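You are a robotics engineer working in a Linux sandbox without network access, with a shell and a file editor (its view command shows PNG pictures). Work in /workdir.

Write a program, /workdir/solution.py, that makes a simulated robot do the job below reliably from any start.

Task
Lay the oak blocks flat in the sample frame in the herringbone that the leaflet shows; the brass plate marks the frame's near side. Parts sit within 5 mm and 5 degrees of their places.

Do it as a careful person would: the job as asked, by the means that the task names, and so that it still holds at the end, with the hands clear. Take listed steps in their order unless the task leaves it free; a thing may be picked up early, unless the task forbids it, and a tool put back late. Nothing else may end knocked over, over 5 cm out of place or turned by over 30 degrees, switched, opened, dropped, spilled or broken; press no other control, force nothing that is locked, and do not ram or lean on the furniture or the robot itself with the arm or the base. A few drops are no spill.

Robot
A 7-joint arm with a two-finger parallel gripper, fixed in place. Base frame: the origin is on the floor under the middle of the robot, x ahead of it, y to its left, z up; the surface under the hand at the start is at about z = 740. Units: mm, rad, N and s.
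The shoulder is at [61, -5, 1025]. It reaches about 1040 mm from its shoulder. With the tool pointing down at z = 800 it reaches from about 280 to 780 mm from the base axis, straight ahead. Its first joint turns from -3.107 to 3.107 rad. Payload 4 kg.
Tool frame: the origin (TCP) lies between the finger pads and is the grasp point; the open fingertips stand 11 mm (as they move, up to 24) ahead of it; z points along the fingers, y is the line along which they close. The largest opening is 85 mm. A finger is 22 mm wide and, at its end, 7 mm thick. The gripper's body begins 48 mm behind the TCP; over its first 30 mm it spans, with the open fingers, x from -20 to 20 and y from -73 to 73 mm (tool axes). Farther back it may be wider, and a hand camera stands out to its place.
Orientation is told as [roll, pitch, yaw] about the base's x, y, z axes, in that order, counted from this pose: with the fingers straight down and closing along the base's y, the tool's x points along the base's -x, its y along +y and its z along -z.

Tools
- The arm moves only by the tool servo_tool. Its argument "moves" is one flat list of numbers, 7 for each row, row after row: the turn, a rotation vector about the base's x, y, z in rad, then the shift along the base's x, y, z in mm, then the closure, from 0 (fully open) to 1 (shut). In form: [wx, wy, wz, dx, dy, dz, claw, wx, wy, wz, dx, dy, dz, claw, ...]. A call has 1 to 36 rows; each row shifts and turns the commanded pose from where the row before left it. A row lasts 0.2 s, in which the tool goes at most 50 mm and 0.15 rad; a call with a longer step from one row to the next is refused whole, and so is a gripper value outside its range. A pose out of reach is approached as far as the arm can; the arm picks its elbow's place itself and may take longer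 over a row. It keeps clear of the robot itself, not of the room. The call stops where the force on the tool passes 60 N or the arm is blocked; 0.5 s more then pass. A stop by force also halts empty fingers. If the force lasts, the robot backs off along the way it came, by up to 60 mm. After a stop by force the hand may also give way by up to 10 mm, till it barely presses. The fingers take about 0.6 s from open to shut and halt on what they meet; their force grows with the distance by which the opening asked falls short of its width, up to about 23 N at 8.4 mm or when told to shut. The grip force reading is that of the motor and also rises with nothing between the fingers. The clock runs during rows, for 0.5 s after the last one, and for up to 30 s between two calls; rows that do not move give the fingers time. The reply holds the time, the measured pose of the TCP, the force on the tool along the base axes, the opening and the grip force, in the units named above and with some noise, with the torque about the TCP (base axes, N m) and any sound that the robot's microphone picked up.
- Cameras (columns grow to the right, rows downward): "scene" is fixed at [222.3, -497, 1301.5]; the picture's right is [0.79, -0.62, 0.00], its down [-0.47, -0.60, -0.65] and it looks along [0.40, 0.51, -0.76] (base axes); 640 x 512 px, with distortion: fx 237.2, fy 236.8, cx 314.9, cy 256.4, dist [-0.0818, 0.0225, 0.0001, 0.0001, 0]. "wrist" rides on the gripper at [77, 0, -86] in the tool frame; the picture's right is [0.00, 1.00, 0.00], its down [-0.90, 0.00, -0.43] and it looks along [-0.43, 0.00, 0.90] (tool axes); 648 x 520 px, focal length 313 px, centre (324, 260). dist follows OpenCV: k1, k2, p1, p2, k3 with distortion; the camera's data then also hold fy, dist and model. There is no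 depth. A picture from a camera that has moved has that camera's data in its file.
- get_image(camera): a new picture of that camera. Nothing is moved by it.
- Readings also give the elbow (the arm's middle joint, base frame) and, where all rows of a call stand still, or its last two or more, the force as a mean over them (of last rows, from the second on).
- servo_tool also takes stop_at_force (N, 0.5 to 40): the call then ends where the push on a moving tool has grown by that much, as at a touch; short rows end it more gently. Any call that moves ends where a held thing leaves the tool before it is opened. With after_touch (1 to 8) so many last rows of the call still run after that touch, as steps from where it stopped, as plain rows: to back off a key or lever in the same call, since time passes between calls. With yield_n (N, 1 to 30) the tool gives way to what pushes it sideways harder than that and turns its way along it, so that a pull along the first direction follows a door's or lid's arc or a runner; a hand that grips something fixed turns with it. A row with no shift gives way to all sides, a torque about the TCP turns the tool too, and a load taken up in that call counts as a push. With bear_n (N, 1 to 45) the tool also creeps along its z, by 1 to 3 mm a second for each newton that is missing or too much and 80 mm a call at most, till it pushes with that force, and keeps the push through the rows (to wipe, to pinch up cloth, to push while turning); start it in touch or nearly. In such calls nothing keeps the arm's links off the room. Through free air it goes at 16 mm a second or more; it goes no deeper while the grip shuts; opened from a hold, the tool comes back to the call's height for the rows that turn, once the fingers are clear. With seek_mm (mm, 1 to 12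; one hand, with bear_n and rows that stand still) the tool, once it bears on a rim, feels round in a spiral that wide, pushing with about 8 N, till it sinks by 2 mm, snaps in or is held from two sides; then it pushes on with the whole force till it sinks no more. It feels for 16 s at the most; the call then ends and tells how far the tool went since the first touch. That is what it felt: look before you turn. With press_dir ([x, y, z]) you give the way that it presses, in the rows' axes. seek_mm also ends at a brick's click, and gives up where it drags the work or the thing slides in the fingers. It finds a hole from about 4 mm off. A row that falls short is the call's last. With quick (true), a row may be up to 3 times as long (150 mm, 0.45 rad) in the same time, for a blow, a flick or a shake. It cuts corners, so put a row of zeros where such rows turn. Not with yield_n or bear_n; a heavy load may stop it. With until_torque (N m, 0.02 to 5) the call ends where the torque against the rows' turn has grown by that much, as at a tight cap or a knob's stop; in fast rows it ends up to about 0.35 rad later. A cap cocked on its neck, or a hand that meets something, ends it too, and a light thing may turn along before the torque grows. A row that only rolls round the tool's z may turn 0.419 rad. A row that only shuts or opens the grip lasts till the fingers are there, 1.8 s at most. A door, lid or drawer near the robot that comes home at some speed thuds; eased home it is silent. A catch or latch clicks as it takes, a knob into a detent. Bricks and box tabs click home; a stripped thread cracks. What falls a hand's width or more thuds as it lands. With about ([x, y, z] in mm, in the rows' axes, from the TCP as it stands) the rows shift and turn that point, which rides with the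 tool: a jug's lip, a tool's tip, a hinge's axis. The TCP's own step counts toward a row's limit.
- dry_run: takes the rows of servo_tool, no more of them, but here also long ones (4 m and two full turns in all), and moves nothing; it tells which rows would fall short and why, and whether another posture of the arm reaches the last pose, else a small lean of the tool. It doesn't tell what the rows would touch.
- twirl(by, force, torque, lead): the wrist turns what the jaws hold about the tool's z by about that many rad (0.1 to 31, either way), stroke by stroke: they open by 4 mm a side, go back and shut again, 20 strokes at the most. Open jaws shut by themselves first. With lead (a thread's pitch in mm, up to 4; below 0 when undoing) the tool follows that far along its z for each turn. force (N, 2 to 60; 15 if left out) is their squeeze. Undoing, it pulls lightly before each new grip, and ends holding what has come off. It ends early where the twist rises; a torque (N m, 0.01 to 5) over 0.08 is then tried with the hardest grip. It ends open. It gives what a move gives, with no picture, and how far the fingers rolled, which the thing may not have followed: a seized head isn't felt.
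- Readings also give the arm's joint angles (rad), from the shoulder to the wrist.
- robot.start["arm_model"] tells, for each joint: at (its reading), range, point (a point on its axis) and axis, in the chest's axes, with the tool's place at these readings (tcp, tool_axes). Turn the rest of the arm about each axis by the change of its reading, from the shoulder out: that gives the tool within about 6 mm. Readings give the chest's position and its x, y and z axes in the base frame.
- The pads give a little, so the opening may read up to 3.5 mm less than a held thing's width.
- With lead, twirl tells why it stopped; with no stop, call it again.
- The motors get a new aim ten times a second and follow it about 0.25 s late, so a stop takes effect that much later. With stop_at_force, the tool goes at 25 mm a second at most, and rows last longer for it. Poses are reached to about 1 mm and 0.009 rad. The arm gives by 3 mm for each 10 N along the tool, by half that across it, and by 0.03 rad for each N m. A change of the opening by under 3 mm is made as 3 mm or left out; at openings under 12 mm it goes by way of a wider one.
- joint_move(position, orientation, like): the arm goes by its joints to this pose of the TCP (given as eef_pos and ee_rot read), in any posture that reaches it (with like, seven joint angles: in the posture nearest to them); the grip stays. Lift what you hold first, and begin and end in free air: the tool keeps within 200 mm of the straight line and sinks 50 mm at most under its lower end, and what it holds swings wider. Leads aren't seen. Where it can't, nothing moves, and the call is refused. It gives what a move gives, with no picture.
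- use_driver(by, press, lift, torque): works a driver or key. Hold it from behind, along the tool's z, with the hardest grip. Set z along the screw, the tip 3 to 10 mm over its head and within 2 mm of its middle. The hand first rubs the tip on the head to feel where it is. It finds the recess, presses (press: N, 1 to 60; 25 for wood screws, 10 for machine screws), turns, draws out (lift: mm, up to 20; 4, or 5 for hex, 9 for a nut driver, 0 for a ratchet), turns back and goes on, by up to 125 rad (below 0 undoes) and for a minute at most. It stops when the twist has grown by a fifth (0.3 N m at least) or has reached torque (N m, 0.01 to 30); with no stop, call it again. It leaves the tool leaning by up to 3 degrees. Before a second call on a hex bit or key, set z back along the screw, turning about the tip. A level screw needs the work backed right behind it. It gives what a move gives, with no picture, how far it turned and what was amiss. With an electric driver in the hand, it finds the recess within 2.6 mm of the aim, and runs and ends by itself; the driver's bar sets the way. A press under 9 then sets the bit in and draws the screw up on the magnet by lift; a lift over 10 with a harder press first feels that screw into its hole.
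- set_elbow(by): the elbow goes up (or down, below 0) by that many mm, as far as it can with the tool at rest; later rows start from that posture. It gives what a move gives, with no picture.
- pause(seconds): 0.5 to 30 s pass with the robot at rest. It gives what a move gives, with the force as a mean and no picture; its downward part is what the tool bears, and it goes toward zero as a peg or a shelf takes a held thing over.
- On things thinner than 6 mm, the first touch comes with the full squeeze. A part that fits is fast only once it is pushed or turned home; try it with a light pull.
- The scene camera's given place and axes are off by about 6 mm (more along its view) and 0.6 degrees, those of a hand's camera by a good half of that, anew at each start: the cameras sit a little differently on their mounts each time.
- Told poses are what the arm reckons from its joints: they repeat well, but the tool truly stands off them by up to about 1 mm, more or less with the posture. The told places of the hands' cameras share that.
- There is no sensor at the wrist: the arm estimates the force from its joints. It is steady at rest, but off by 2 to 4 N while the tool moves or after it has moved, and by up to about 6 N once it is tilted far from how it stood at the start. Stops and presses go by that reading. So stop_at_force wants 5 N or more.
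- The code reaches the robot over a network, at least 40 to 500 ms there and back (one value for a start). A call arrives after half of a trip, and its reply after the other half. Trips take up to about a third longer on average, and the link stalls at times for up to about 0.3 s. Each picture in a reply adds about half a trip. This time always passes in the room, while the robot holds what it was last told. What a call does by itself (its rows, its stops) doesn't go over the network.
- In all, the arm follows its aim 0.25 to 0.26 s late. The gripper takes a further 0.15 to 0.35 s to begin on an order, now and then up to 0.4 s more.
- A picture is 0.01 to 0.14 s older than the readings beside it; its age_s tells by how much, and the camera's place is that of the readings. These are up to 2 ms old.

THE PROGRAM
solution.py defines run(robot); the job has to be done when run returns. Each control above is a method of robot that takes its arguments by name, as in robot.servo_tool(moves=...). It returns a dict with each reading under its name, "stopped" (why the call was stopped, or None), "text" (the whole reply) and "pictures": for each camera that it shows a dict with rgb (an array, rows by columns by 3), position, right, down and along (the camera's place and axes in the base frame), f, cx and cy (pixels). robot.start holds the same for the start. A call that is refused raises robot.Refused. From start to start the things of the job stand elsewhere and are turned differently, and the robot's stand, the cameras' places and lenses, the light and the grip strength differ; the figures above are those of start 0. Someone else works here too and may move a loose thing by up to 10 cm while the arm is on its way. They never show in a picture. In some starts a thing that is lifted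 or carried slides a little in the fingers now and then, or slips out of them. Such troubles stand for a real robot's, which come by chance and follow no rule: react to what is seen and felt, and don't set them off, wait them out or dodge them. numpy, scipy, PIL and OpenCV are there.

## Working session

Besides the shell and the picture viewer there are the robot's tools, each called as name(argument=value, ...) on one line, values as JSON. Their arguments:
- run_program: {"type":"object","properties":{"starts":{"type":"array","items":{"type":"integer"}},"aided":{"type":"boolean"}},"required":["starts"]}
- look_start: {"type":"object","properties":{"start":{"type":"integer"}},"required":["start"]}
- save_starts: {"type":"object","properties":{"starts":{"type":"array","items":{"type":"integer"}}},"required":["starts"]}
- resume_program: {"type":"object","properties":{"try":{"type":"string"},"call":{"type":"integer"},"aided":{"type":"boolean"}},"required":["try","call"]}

Start 0 reads:
time: 0.0
eef_pos: [398.8, 228.7, 1075.8]
ee_rot: [0.0, 0.001, 0.0]
contact_force: [0.0, 0.0, 0.0]
torque: [0.0, 0.0, 0.0]
width: 85.1
grasp_force: 0.0
joint angles: [0.248, 0.269, -0.457, 1.478, 0.119, 1.422, 2.433]
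elbow: [167.0, 21.0, 1431.1]
chest position: [0.0, 0.0, 1024.7]
chest axes: [[1.0, 0.0, 0.0], [0.0, 1.0, 0.0], [0.0, 0.0, 1.0]]
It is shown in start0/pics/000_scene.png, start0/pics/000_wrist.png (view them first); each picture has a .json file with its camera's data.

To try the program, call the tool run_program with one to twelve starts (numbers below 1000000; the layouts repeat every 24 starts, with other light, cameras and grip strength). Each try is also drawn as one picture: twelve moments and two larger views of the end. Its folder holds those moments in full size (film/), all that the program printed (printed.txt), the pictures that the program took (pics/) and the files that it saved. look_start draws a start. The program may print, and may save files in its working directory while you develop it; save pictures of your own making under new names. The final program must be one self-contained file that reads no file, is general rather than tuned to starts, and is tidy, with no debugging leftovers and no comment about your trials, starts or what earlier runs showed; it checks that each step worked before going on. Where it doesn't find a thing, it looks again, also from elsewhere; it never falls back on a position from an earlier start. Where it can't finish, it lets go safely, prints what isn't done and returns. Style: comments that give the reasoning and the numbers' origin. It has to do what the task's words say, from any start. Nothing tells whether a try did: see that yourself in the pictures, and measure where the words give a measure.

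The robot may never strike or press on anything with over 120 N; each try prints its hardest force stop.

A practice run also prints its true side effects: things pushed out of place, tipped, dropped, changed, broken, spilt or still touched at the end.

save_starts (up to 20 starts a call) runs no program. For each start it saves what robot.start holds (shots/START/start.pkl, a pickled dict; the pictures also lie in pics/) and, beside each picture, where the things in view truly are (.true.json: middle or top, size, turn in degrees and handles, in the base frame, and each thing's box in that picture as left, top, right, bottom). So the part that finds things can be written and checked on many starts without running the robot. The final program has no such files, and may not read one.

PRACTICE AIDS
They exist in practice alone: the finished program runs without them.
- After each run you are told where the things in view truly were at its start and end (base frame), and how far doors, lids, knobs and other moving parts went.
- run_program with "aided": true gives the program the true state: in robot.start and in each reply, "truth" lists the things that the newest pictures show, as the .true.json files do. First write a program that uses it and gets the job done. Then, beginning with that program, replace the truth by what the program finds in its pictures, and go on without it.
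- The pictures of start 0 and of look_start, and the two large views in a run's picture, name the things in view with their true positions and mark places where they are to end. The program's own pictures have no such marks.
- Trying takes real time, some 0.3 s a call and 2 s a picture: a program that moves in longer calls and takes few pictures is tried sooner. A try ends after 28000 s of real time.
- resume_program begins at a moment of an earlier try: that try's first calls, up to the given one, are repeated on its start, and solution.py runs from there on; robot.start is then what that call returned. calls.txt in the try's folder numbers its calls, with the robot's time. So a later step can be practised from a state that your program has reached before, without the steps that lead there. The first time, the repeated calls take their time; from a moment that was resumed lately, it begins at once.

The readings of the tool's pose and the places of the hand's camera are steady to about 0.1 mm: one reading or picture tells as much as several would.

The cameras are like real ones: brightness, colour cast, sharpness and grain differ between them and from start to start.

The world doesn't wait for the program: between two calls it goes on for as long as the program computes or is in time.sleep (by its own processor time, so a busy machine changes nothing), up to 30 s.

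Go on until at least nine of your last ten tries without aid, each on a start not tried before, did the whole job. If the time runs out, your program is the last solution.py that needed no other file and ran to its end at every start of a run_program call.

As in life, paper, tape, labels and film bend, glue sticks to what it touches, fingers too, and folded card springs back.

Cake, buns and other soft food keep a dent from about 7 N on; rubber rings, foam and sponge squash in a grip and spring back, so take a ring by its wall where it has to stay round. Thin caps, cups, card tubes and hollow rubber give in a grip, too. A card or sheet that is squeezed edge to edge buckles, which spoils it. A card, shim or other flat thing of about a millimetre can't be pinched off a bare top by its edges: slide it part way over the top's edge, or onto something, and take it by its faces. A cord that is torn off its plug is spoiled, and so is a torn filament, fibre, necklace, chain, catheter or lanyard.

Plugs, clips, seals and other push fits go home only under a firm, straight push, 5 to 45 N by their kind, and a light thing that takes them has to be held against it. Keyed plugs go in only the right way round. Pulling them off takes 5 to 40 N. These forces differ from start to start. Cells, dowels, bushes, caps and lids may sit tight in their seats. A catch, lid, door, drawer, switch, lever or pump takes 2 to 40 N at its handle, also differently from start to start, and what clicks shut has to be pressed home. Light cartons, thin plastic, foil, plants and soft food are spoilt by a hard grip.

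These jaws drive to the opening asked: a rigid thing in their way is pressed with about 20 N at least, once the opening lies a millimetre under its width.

```bash
cd /workdir; ls -laR . | head -50; cat start0/pics/*.json; nproc; python -c "import cv2, scipy, numpy; print(cv2.__version__, scipy.__version__, numpy.__version__)"
```

```text
.:
total 16
drwxr-xr-x  4 agent agent 4096 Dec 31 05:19 .
drwxr-xr-x 22 root  root  4096 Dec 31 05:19 ..
drwxr-xr-x  2 agent agent 4096 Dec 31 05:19 pics
drwxr-xr-x  3 agent agent 4096 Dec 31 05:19 start0

./pics:
total 8
drwxr-xr-x 2 agent agent 4096 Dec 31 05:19 .
drwxr-xr-x 4 agent agent 4096 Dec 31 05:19 ..

./start0:
total 12
drwxr-xr-x 3 agent agent 4096 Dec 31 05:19 .
drwxr-xr-x 4 agent agent 4096 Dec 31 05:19 ..
drwxr-xr-x 2 agent agent 4096 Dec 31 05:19 pics

./start0/pics:
total 980
drwxr-xr-x 2 agent agent   4096 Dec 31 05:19 .
drwxr-xr-x 3 agent agent   4096 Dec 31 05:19 ..
-rw-r--r-- 1 agent agent    275 Jan  1  1970 000_scene.json
-rw-r--r-- 1 agent agent 498464 Jan  1  1970 000_scene.png
-rw-r--r-- 1 agent agent    187 Jan  1  1970 000_wrist.json
-rw-r--r-- 1 agent agent 484620 Jan  1  1970 000_wrist.png
{"position": [222.3, -497.0, 1301.5], "right": [0.7857, -0.6186, 0.0], "down": [-0.4696, -0.5965, -0.6509], "along": [0.4026, 0.5114, -0.7592], "f": 237.2, "cx": 314.9, "cy": 256.4, "fy": 236.8, "dist": [-0.0818, 0.0225, 0.0001, 0.0001, 0], "model": "radial", "age_s": 0.142}{"position": [321.9, 228.9, 1162.1], "right": [-0.0001, 1.0, 0.0], "down": [0.9027, 0.0, 0.4304], "along": [0.4304, 0.0001, -0.9027], "f": 312.7, "cx": 324.0, "cy": 260.0, "age_s": 0.116}2
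4.12.0 1.16.1 2.3.5
```

View /workdir/start0/pics/000_scene.png

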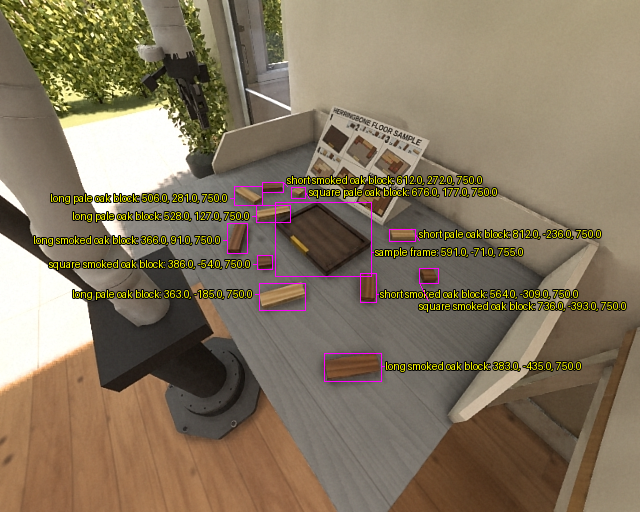

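View /workdir/start0/pics/000_wrist.png

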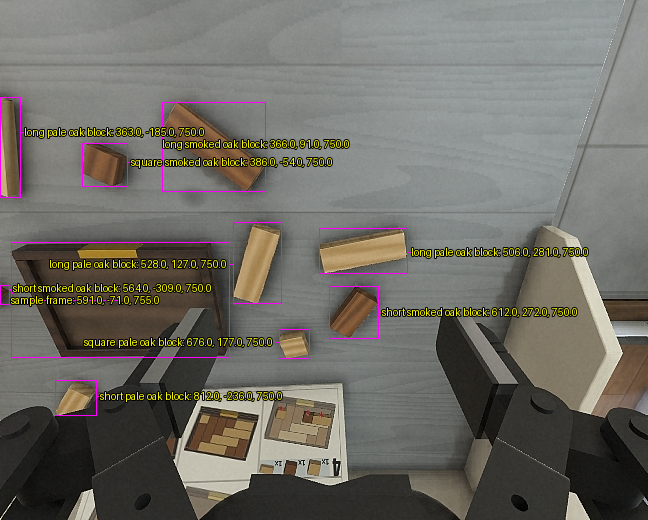

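save_starts(starts=[0,1,2,3,4,5,6,7,8,9,10,11])

```text
shots/0: start.pkl, pics/000_scene.true.json, pics/000_wrist.true.json
shots/1: start.pkl, pics/000_scene.true.json, pics/000_wrist.true.json
shots/2: start.pkl, pics/000_scene.true.json, pics/000_wrist.true.json
shots/3: start.pkl, pics/000_scene.true.json, pics/000_wrist.true.json
shots/4: start.pkl, pics/000_scene.true.json, pics/000_wrist.true.json
shots/5: start.pkl, pics/000_scene.true.json, pics/000_wrist.true.json
shots/6: start.pkl, pics/000_scene.true.json, pics/000_wrist.true.json
shots/7: start.pkl, pics/000_scene.true.json, pics/000_wrist.true.json
shots/8: start.pkl, pics/000_scene.true.json, pics/000_wrist.true.json
shots/9: start.pkl, pics/000_scene.true.json, pics/000_wrist.true.json
shots/10: start.pkl, pics/000_scene.true.json, pics/000_wrist.true.json
shots/11: start.pkl, pics/000_scene.true.json, pics/000_wrist.true.json
```

look_start(start=1)

```text
time: 0.0
eef_pos: [312.2, -337.8, 1064.1]
ee_rot: [0.0, 0.0, 0.0]
contact_force: [0.0, 0.0, 0.0]
torque: [0.0, 0.0, 0.0]
width: 85.3
grasp_force: 0.0
joint angles: [-0.925, 0.269, 0.009, 1.484, -0.002, 1.389, -2.206]
elbow: [122.9, -93.1, 1430.0]
chest position: [0.1, 0.0, 1025.0]
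chest axes: [[1.0, 0.0, 0.0], [0.0, 1.0, 0.0], [0.0, 0.0, 1.0]]
pictures: runs/002_start1/pics/000_scene.png, runs/002_start1/pics/000_wrist.png
```

```bash
cd /workdir; cat shots/0/pics/000_scene.true.json; echo; python -c "
import pickle
s=pickle.load(open('shots/0/start.pkl','rb'))
for k,v in s.items():
    if k!='pictures': print(k,v)
for c,p in s['pictures'].items():
    print(c,{k:(v if k!='rgb' else v.shape) for k,v in p.items()})
"; ls shots/0/pics
```

```text
{"time_s": 0.0, "things": [{"name": "sample frame", "centre": [591.0, -71.0, 755.0], "size": [269.0, 190.0, 30.0], "yaw": -89.0, "tilt": 0, "foot_top_z": [740.0, 770.0], "box": [275, 202, 371, 276]}, {"name": "short smoked oak block", "centre": [564.0, -309.0, 750.0], "size": [79.0, 39.0, 20.0], "yaw": 45.0, "tilt": 0, "foot_top_z": [740.0, 760.0], "box": [360, 273, 376, 302]}, {"name": "square smoked oak block", "centre": [736.0, -393.0, 750.0], "size": [39.0, 39.0, 20.0], "yaw": -37.0, "tilt": 0, "foot_top_z": [740.0, 760.0], "box": [419, 268, 438, 283]}, {"name": "long pale oak block", "centre": [506.0, 281.0, 750.0], "size": [119.0, 39.0, 20.0], "yaw": -78.0, "tilt": 0, "foot_top_z": [740.0, 760.0], "box": [234, 186, 262, 205]}, {"name": "long smoked oak block", "centre": [366.0, 91.0, 750.0], "size": [119.0, 39.0, 20.0], "yaw": -128.0, "tilt": 0, "foot_top_z": [740.0, 760.0], "box": [227, 223, 247, 253]}, {"name": "long pale oak block", "centre": [363.0, -185.0, 750.0], "size": [119.0, 39.0, 20.0], "yaw": 161.0, "tilt": 0, "foot_top_z": [740.0, 760.0], "box": [259, 283, 305, 310]}, {"name": "long smoked oak block", "centre": [383.0, -435.0, 750.0], "size": [119.0, 39.0, 20.0], "yaw": 150.0, "tilt": 0, "foot_top_z": [740.0, 760.0], "box": [324, 353, 381, 381]}, {"name": "long pale oak block", "centre":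 [528.0, 127.0, 750.0], "size": [119.0, 39.0, 20.0], "yaw": -20.0, "tilt": 0, "foot_top_z": [740.0, 760.0], "box": [256, 205, 290, 222]}, {"name": "short smoked oak block", "centre": [612.0, 272.0, 750.0], "size": [79.0, 39.0, 20.0], "yaw": -32.0, "tilt": 0, "foot_top_z": [740.0, 760.0], "box": [262, 182, 283, 192]}, {"name": "short pale oak block", "centre": [812.0, -236.0, 750.0], "size": [79.0, 39.0, 20.0], "yaw": -37.0, "tilt": 0, "foot_top_z": [740.0, 760.0], "box": [389, 229, 415, 241]}, {"name": "square smoked oak block", "centre": [386.0, -54.0, 750.0], "size": [39.0, 39.0, 20.0], "yaw": -27.0, "tilt": 0, "foot_top_z": [740.0, 760.0], "box": [257, 255, 272, 269]}, {"name": "square pale oak block", "centre": [676.0, 177.0, 750.0], "size": [39.0, 39.0, 20.0], "yaw": -75.0, "tilt": 0, "foot_top_z": [740.0, 760.0], "box": [291, 187, 305, 198]}]}
stopped None
text time: 0.0
eef_pos: [398.8, 228.7, 1075.8]
ee_rot: [0.0, 0.001, 0.0]
contact_force: [0.0, 0.0, 0.0]
torque: [0.0, 0.0, 0.0]
width: 85.1
grasp_force: 0.0
joint angles: [0.248, 0.269, -0.457, 1.478, 0.119, 1.422, 2.433]
elbow: [167.0, 21.0, 1431.1]
chest position: [0.0, 0.0, 1024.7]
chest axes: [[1.0, 0.0, 0.0], [0.0, 1.0, 0.0], [0.0, 0.0, 1.0]]
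time 0.0
eef_pos [398.8, 228.7, 1075.8]
ee_rot [0.0, 0.001, 0.0]
contact_force [0.0, 0.0, 0.0]
torque [0.0, 0.0, 0.0]
width 85.1
grasp_force 0.0
joint angles [0.248, 0.269, -0.457, 1.478, 0.119, 1.422, 2.433]
elbow [167.0, 21.0, 1431.1]
chest position [0.0, 0.0, 1024.7]
chest axes [[1.0, 0.0, 0.0], [0.0, 1.0, 0.0], [0.0, 0.0, 1.0]]
arm_model {'at': [0.24836, 0.26896, -0.45693, 1.47794, 0.11816, 1.42279, 2.43334], 'range': [[-3.05433, 3.05433], [-2.19911, 2.19911], [-3.05433, 3.05433], [0.03491, 2.53073], [-3.05433, 3.05433], [-2.04204, 2.04204], [-3.05433, 3.05433]], 'point': [[60.0, 0.0, -128.4], [61.3, -5.2, 0.0], [117.1, 2.4, 202.8], [167.3, 21.0, 406.4], [319.7, 160.0, 376.3], [399.2, 228.3, 360.6], [398.9, 228.5, 193.1]], 'axis': [[0.0, 0.0, 1.0], [-0.2459, 0.9693, 0.0], [-0.2576, -0.0654, -0.964], [-0.6329, 0.7653, 0.1173], [-0.7509, -0.6436, 0.1481], [-0.6507, 0.7593, 0.0006], [0.0009, 0.0, 1.0]], 'slides': [False, False, False, False, False, False, False], 'tcp': [398.8, 228.5, 51.1], 'tool_axes': [[-1.0, -0.0003, 0.0009], [-0.0003, 1.0, 0.0], [-0.0009, 0.0, -1.0]]}
scene {'position': array([ 222.3, -497. , 1301.5]), 'right': array([ 0.7857, -0.6186,  0.    ]), 'down': array([-0.4696, -0.5965, -0.6509]), 'along': array([ 0.4026,  0.5114, -0.7592]), 'f': 237.2, 'cx': 314.9, 'cy': 256.4, 'fy': 236.8, 'dist': array([-0.0818,  0.0225,  0.0001,  0.0001,  0.    ]), 'model': 'radial', 'age_s': 0.142, 'rgb': (512, 640, 3)}
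wrist {'position': array([ 321.9,  228.9, 1162.1]), 'right': array([-1.e-04,  1.e+00,  0.e+00]), 'down': array([0.9027, 0.    , 0.4304]), 'along': array([ 4.304e-01,  1.000e-04, -9.027e-01]), 'f': 312.7, 'cx': 324.0, 'cy': 260.0, 'age_s': 0.116, 'rgb': (520, 648, 3)}
000_scene.json
000_scene.png
000_scene.true.json
000_wrist.json
000_wrist.png
000_wrist.true.json
```

View /workdir/runs/002_start1/pics/000_scene.png

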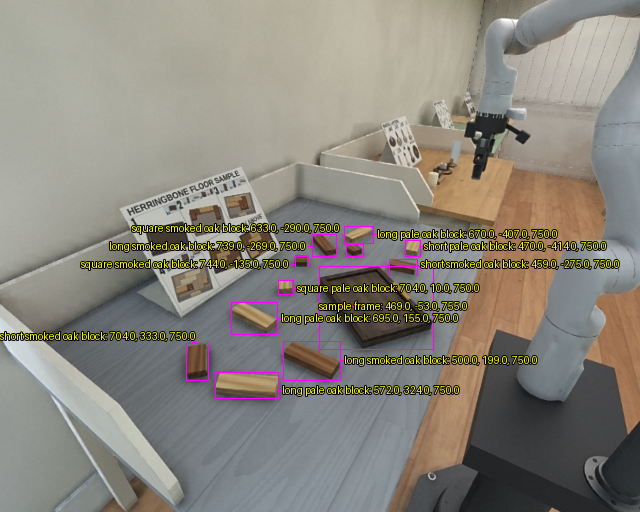

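save_starts(starts=[12,13,14,15,16,17,18,19,20,21,22,23])

```text
shots/12: start.pkl, pics/000_scene.true.json, pics/000_wrist.true.json
shots/13: start.pkl, pics/000_scene.true.json, pics/000_wrist.true.json
shots/14: start.pkl, pics/000_scene.true.json, pics/000_wrist.true.json
shots/15: start.pkl, pics/000_scene.true.json, pics/000_wrist.true.json
shots/16: start.pkl, pics/000_scene.true.json, pics/000_wrist.true.json
shots/17: start.pkl, pics/000_scene.true.json, pics/000_wrist.true.json
shots/18: start.pkl, pics/000_scene.true.json, pics/000_wrist.true.json
shots/19: start.pkl, pics/000_scene.true.json, pics/000_wrist.true.json
shots/20: start.pkl, pics/000_scene.true.json, pics/000_wrist.true.json
shots/21: start.pkl, pics/000_scene.true.json, pics/000_wrist.true.json
shots/22: start.pkl, pics/000_scene.true.json, pics/000_wrist.true.json
shots/23: start.pkl, pics/000_scene.true.json, pics/000_wrist.true.json
```

```bash
cd /workdir; cat > summ.py <<'E'
import json,pickle,numpy as np,collections
from PIL import Image
for s in range(24):
    st=pickle.load(open(f'shots/{s}/start.pkl','rb'))
    th={}
    for c in('scene','wrist'):
        for t in json.load(open(f'shots/{s}/pics/000_{c}.true.json'))['things']:
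            th[(t['name'],tuple(t['centre']))]=t
    th=list(th.values())
    fr=[t for t in th if 'block' not in t['name']]
    bl=[t for t in th if 'block' in t['name']]
    cnt=collections.Counter(t['name'].replace(' oak block','') for t in bl)
    C=np.array([t['centre'] for t in bl])
    print(s,[(t['name'],t['centre'],t['size'],t['yaw']) for t in fr],len(bl),sorted(cnt.items()),set(tuple(t['size']) for t in bl),set(t['tilt'] for t in bl))
    print('    ',C.min(0),C.max(0),np.hypot(C[:,0],C[:,1]).min().round(),np.hypot(C[:,0],C[:,1]).max().round(),st['eef_pos'],st['chest position'],st['arm_model']['point'][0],st['joint angles'], st['pictures']['scene']['position'],st['pictures']['wrist']['f'],st['pictures']['wrist']['position']-st['eef_pos'])
for c in('scene','wrist'):
  for k in range(2):
    ims=[pickle.load(open(f'shots/{s}/start.pkl','rb'))['pictures'][c]['rgb'] for s in range(12*k,12*k+12)]
    print(set(i.shape for i in ims))
    Image.fromarray(np.vstack([np.hstack(ims[i*3:i*3+3]) for i in range(4)])).save(f'pics/all_{c}{k}.png')
E
python summ.py
```

```text
0 [('sample frame', [591.0, -71.0, 755.0], [269.0, 190.0, 30.0], -89.0)] 11 [('long pale', 3), ('long smoked', 2), ('short pale', 1), ('short smoked', 2), ('square pale', 1), ('square smoked', 2)] {(39.0, 39.0, 20.0), (79.0, 39.0, 20.0), (119.0, 39.0, 20.0)} {0}
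     [ 363. -435.  750.] [812. 281. 750.] 377.0 846.0 [398.8, 228.7, 1075.8] [0.0, 0.0, 1024.7] [60.0, 0.0, -128.4] [0.248, 0.269, -0.457, 1.478, 0.119, 1.422, 2.433] [ 222.3 -497.  1301.5] 312.7 [-76.9   0.2  86.3]
1 [('sample frame', [469.0, -53.0, 755.0], [269.0, 190.0, 30.0], -38.0)] 11 [('long pale', 3), ('long smoked', 2), ('short pale', 1), ('short smoked', 2), ('square pale', 1), ('square smoked', 2)] {(39.0, 39.0, 20.0), (79.0, 39.0, 20.0), (119.0, 39.0, 20.0)} {0}
     [ 459. -414.  750.] [744. 333. 750.] 535.0 786.0 [312.2, -337.8, 1064.1] [0.1, 0.0, 1025.0] [60.0, 0.0, -128.4] [-0.925, 0.269, 0.009, 1.484, -0.002, 1.389, -2.206] [ 222.6  645.6 1303.1] 312.7 [-77.7   0.   86.3]
2 [('sample frame', [424.0, -9.0, 755.0], [269.0, 190.0, 30.0], 17.0)] 11 [('long pale', 3), ('long smoked', 2), ('short pale', 1), ('short smoked', 2), ('square pale', 1), ('square smoked', 2)] {(39.0, 39.0, 20.0), (79.0, 39.0, 20.0), (119.0, 39.0, 20.0)} {0}
     [ 405. -432.  750.] [685. 398. 750.] 480.0 748.0 [469.3, 273.2, 1026.2] [0.0, -0.1, 1024.8] [60.0, 0.0, -128.4] [0.412, 0.475, -0.284, 1.323, 0.133, 1.363, 2.449] [  53.7  645.9 1303.9] 312.7 [-76.9  -0.8  86.2]
3 [('sample frame', [612.0, 47.0, 755.0], [269.0, 190.0, 30.0], -89.0)] 11 [('long pale', 3), ('long smoked', 2), ('short pale', 1), ('short smoked', 2), ('square pale', 1), ('square smoked', 2)] {(39.0, 39.0, 20.0), (79.0, 39.0, 20.0), (119.0, 39.0, 20.0)} {0}
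     [ 422. -243.  750.] [800. 472. 750.] 424.0 850.0 [503.5, -205.2, 1004.1] [0.1, 0.1, 1024.9] [60.0, 0.0, -128.4] [0.0, 0.515, 0.714, 1.415, -0.339, 1.335, -2.414] [ 222.7  496.8 1461.8] 312.7 [-76.4  -0.5  86.3]
4 [('sample frame', [675.0, 96.0, 755.0], [269.0, 190.0, 30.0], -89.0)] 11 [('long pale', 3), ('long smoked', 2), ('short pale', 1), ('short smoked', 2), ('square pale', 1), ('square smoked', 2)] {(39.0, 39.0, 20.0), (79.0, 39.0, 20.0), (119.0, 39.0, 20.0)} {0}
     [ 398. -317.  750.] [823. 456. 750.] 448.0 844.0 [542.4, 32.5, 981.4] [-0.1, -0.0, 1024.9] [60.0, 0.0, -128.4] [-0.466, 0.639, -0.93, 1.44, 0.515, 1.321, 2.644] [  52.7  496.6 1302. ] 312.7 [-76.3  -0.1  86.3]
5 [('sample frame', [649.0, 118.0, 755.0], [269.0, 190.0, 30.0], -80.0)] 11 [('long pale', 3), ('long smoked', 2), ('short pale', 1), ('short smoked', 2), ('square pale', 1), ('square smoked', 2)] {(39.0, 39.0, 20.0), (79.0, 39.0, 20.0), (119.0, 39.0, 20.0)} {0}
     [ 372. -261.  750.] [876. 499. 750.] 394.0 936.0 [352.4, 323.0, 1062.1] [0.3, 0.2, 1024.8] [60.0, 0.0, -128.4] [0.78, 0.309, -0.072, 1.436, 0.019, 1.4, 2.29] [ 400.4 -645.2 1302.8] 312.7 [-76.7   0.7  86.2]
6 [('sample frame', [622.0, 44.0, 755.0], [269.0, 190.0, 30.0], -92.0)] 11 [('long pale', 3), ('long smoked', 2), ('short pale', 1), ('short smoked', 2), ('square pale', 1), ('square smoked', 2)] {(39.0, 39.0, 20.0), (79.0, 39.0, 20.0), (119.0, 39.0, 20.0)} {0}
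     [ 433. -413.  750.] [817. 444. 750.] 517.0 886.0 [321.2, 329.1, 1088.1] [-0.1, -0.2, 1024.7] [60.0, 0.0, -128.4] [0.883, 0.26, -0.017, 1.421, 0.003, 1.463, 2.241] [  54.3 -498.5 1462.4] 312.7 [-76.    0.3  86.3]
7 [('sample frame', [491.0, 12.0, 755.0], [269.0, 190.0, 30.0], 150.0)] 11 [('long pale', 3), ('long smoked', 2), ('short pale', 1), ('short smoked', 2), ('square pale', 1), ('square smoked', 2)] {(39.0, 39.0, 20.0), (79.0, 39.0, 20.0), (119.0, 39.0, 20.0)} {0}
     [ 447. -418.  750.] [783. 394. 750.] 523.0 784.0 [519.1, -159.3, 994.4] [0.1, -0.2, 1024.9] [60.0, 0.0, -128.4] [0.101, 0.517, 0.709, 1.443, -0.339, 1.306, -2.51] [  51.7  645.7 1302.5] 312.7 [-76.2   0.2  86.3]
8 [('sample frame', [503.0, 29.0, 755.0], [269.0, 190.0, 30.0], 179.0)] 11 [('long pale', 3), ('long smoked', 2), ('short pale', 1), ('short smoked', 2), ('square pale', 1), ('square smoked', 2)] {(39.0, 39.0, 20.0), (79.0, 39.0, 20.0), (119.0, 39.0, 20.0)} {0}
     [ 405. -426.  750.] [782. 407. 750.] 470.0 845.0 [515.9, 171.0, 997.1] [0.0, 0.1, 1024.9] [60.0, 0.0, -128.4] [-0.054, 0.555, -0.691, 1.4, 0.354, 1.311, 2.492] [ 401.7 -496.5 1301.6] 312.7 [-77.1  -0.5  85.8]
9 [('sample frame', [559.0, 100.0, 755.0], [269.0, 190.0, 30.0], -90.0)] 11 [('long pale', 3), ('long smoked', 2), ('short pale', 1), ('short smoked', 2), ('square pale', 1), ('square smoked', 2)] {(39.0, 39.0, 20.0), (79.0, 39.0, 20.0), (119.0, 39.0, 20.0)} {0}
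     [ 318. -207.  750.] [785. 560. 750.] 327.0 830.0 [341.3, 337.1, 1027.9] [0.2, -0.0, 1024.8] [60.0, 0.0, -128.4] [0.826, 0.333, -0.065, 1.515, 0.021, 1.295, 2.25] [ 400.3 -644.9 1303.1] 312.7 [-74.8  -0.7  81.1]
10 [('sample frame', [506.0, 186.0, 755.0], [269.0, 190.0, 30.0], -2.0)] 11 [('long pale', 3), ('long smoked', 2), ('short pale', 1), ('short smoked', 2), ('square pale', 1), ('square smoked', 2)] {(39.0, 39.0, 20.0), (79.0, 39.0, 20.0), (119.0, 39.0, 20.0)} {0}
     [ 442. -306.  750.] [781. 530. 750.] 467.0 870.0 [450.8, 89.2, 1069.8] [-0.1, -0.1, 1024.8] [60.0, 0.0, -128.4] [-0.552, 0.424, -1.155, 1.506, 0.389, 1.464, 2.531] [  52.3  646.  1302.4] 312.7 [-77.6   0.1  86.3]
11 [('sample frame', [559.0, -50.0, 755.0], [269.0, 190.0, 30.0], -90.0)] 11 [('long pale', 3), ('long smoked', 2), ('short pale', 1), ('short smoked', 2), ('square pale', 1), ('square smoked', 2)] {(39.0, 39.0, 20.0), (79.0, 39.0, 20.0), (119.0, 39.0, 20.0)} {0}
     [ 316. -484.  750.] [720. 351. 750.] 367.0 790.0 [446.4, 164.3, 1081.3] [0.1, -0.1, 1024.9] [60.0, 0.0, -128.4] [-0.178, 0.367, -0.845, 1.421, 0.272, 1.473, 2.48] [ 223.5 -646.6 1462.7] 312.7 [-76.9  -0.7  86.1]
12 [('sample frame', [499.0, -1.0, 755.0], [269.0, 190.0, 30.0], 2.0)] 11 [('long pale', 3), ('long smoked', 2), ('short pale', 1), ('short smoked', 2), ('square pale', 1), ('square smoked', 2)] {(39.0, 39.0, 20.0), (79.0, 39.0, 20.0), (119.0, 39.0, 20.0)} {0}
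     [ 403. -451.  750.] [747. 444. 750.] 465.0 814.0 [434.5, -149.1, 1080.3] [0.1, -0.2, 1024.8] [60.0, 0.0, -128.4] [-0.037, 0.225, 0.447, 1.508, -0.098, 1.431, -2.656] [ 222.8 -646.1 1302.7] 312.7 [-76.    0.   86.3]
13 [('sample frame', [495.0, 28.0, 755.0], [269.0, 190.0, 30.0], 13.0)] 11 [('long pale', 3), ('long smoked', 2), ('short pale', 1), ('short smoked', 2), ('square pale', 1), ('square smoked', 2)] {(39.0, 39.0, 20.0), (79.0, 39.0, 20.0), (119.0, 39.0, 20.0)} {0}
     [ 481. -361.  750.] [758. 471. 750.] 543.0 798.0 [367.7, 212.4, 1088.5] [-0.1, 0.0, 1025.0] [60.0, 0.0, -128.4] [0.206, 0.178, -0.478, 1.546, 0.082, 1.436, 2.45] [  54.2 -647.  1303.3] 312.7 [-76.8   0.5  86.1]
14 [('sample frame', [496.0, 150.0, 755.0], [269.0, 190.0, 30.0], -87.0), ('leaflet', [868.0, 89.0, 873.0], [420.0, 193.0, 265.0], -84.0)] 11 [('long pale', 3), ('long smoked', 2), ('short pale', 1), ('short smoked', 2), ('square pale', 1), ('square smoked', 2)] {(39.0, 39.0, 20.0), (79.0, 39.0, 20.0), (119.0, 39.0, 20.0)} {0}
     [ 385. -266.  750.] [814. 532. 750.] 498.0 920.0 [526.2, 135.5, 985.6] [0.0, 0.0, 1024.9] [60.0, 0.0, -128.4] [-0.223, 0.618, -0.876, 1.426, 0.478, 1.319, 2.464] [  52.1 -496.1 1302.3] 312.7 [-76.2  -0.2  86. ]
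15 [('sample frame', [559.0, 50.0, 755.0], [269.0, 190.0, 30.0], -90.0)] 11 [('long pale', 3), ('long smoked', 2), ('short pale', 1), ('short smoked', 2), ('square pale', 1), ('square smoked', 2)] {(39.0, 39.0, 20.0), (79.0, 39.0, 20.0), (119.0, 39.0, 20.0)} {0}
     [ 334. -388.  750.] [726. 420. 750.] 365.0 784.0 [425.2, 175.7, 1090.8] [0.1, 0.0, 1024.7] [60.0, 0.0, -128.4] [0.049, 0.264, -0.531, 1.447, 0.133, 1.464, 2.564] [ 222.1 -495.9 1302.4] 312.7 [-77.4   0.5  85.9]
16 [('sample frame', [565.0, 59.0, 755.0], [269.0, 190.0, 30.0], -89.0)] 11 [('long pale', 3), ('long smoked', 2), ('short pale', 1), ('short smoked', 2), ('square pale', 1), ('square smoked', 2)] {(39.0, 39.0, 20.0), (79.0, 39.0, 20.0), (119.0, 39.0, 20.0)} {0}
     [ 333. -353.  750.] [704. 377. 750.] 358.0 731.0 [414.6, 199.0, 1019.8] [0.3, -0.2, 1024.9] [60.0, 0.0, -128.4] [0.005, 0.339, -0.688, 1.621, 0.223, 1.262, 2.41] [  53.3 -496.9 1302.3] 312.7 [-77.2  -0.5  86.1]
17 [('sample frame', [585.0, 43.0, 755.0], [269.0, 190.0, 30.0], -93.0)] 11 [('long pale', 3), ('long smoked', 2), ('short pale', 1), ('short smoked', 2), ('square pale', 1), ('square smoked', 2)] {(39.0, 39.0, 20.0), (79.0, 39.0, 20.0), (119.0, 39.0, 20.0)} {0}
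     [ 358. -290.  750.] [810. 453. 750.] 390.0 844.0 [284.6, 361.0, 1041.4] [-0.0, 0.0, 1024.8] [60.0, 0.0, -128.4] [0.998, 0.291, -0.016, 1.527, 0.005, 1.323, 2.126] [ 222.4 -645.3 1303.4] 312.7 [-76.6   0.5  86. ]
18 [('sample frame', [509.0, 104.0, 755.0], [269.0, 190.0, 30.0], 1.0)] 11 [('long pale', 3), ('long smoked', 2), ('short pale', 1), ('short smoked', 2), ('square pale', 1), ('square smoked', 2)] {(39.0, 39.0, 20.0), (79.0, 39.0, 20.0), (119.0, 39.0, 20.0)} {0}
     [ 429. -329.  750.] [743. 531. 750.] 464.0 856.0 [415.2, -197.2, 1089.7] [-0.1, 0.1, 1024.8] [60.0, 0.0, -128.4] [-0.016, 0.246, 0.654, 1.477, -0.148, 1.47, -2.471] [  52.1 -645.4 1303. ] 312.7 [-77.1  -0.1  86.3]
19 [('sample frame', [402.0, 72.0, 755.0], [269.0, 190.0, 30.0], 162.0)] 11 [('long pale', 3), ('long smoked', 2), ('short pale', 1), ('short smoked', 2), ('square pale', 1), ('square smoked', 2)] {(39.0, 39.0, 20.0), (79.0, 39.0, 20.0), (119.0, 39.0, 20.0)} {0}
     [ 344. -248.  750.] [688. 446. 750.] 362.0 749.0 [449.2, 201.1, 1004.8] [0.0, -0.0, 1024.8] [60.0, 0.0, -128.4] [0.077, 0.405, -0.576, 1.557, 0.229, 1.246, 2.454] [ 222.5 -496.  1302.6] 312.7 [-76.3  -0.7  86.2]
20 [('sample frame', [615.0, 46.0, 755.0], [269.0, 190.0, 30.0], -98.0)] 11 [('long pale', 3), ('long smoked', 2), ('short pale', 1), ('short smoked', 2), ('square pale', 1), ('square smoked', 2)] {(39.0, 39.0, 20.0), (79.0, 39.0, 20.0), (119.0, 39.0, 20.0)} {0}
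     [ 388. -323.  750.] [787. 410. 750.] 437.0 876.0 [401.5, 128.0, 1063.1] [0.0, -0.3, 1024.7] [60.0, 0.0, -128.4] [-0.461, 0.271, -1.044, 1.632, 0.237, 1.374, 2.527] [  52.6 -646.3 1302.3] 312.7 [-77.2  -0.4  85.9]
21 [('sample frame', [466.0, -11.0, 755.0], [269.0, 190.0, 30.0], -26.0)] 11 [('long pale', 3), ('long smoked', 2), ('short pale', 1), ('short smoked', 2), ('square pale', 1), ('square smoked', 2)] {(39.0, 39.0, 20.0), (79.0, 39.0, 20.0), (119.0, 39.0, 20.0)} {0}
     [ 376. -436.  750.] [682. 408. 750.] 450.0 774.0 [405.1, -335.2, 1087.6] [0.2, 0.0, 1024.8] [60.0, 0.0, -128.4] [-0.548, 0.415, 0.372, 1.216, -0.147, 1.538, -2.248] [ 221.3  496.4 1461.6] 312.7 [-76.7   0.6  86.2]
22 [('sample frame', [608.0, 58.0, 755.0], [269.0, 190.0, 30.0], -87.0)] 11 [('long pale', 3), ('long smoked', 2), ('short pale', 1), ('short smoked', 2), ('square pale', 1), ('square smoked', 2)] {(39.0, 39.0, 20.0), (79.0, 39.0, 20.0), (119.0, 39.0, 20.0)} {0}
     [ 314. -386.  750.] [675. 421. 750.] 365.0 776.0 [505.3, -186.3, 1024.1] [0.0, 0.0, 1024.8] [60.0, 0.0, -128.4] [0.051, 0.487, 0.728, 1.393, -0.321, 1.381, -2.463] [ 400.9  496.3 1301.6] 312.7 [-77.4   0.4  85.7]
23 [('sample frame', [721.0, -30.0, 755.0], [269.0, 190.0, 30.0], 90.0)] 11 [('long pale', 3), ('long smoked', 2), ('short pale', 1), ('short smoked', 2), ('square pale', 1), ('square smoked', 2)] {(39.0, 39.0, 20.0), (79.0, 39.0, 20.0), (119.0, 39.0, 20.0)} {0}
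     [ 516. -367.  750.] [782. 449. 750.] 519.0 860.0 [505.3, -200.0, 995.3] [0.1, -0.0, 1024.8] [60.0, 0.0, -128.4] [-0.023, 0.51, 0.649, 1.436, -0.311, 1.299, -2.447] [  53.4  646.2 1463. ] 312.7 [-76.8   0.4  85.9]
{(512, 640, 3)}
{(512, 640, 3)}
{(520, 648, 3)}
{(520, 648, 3)}
```

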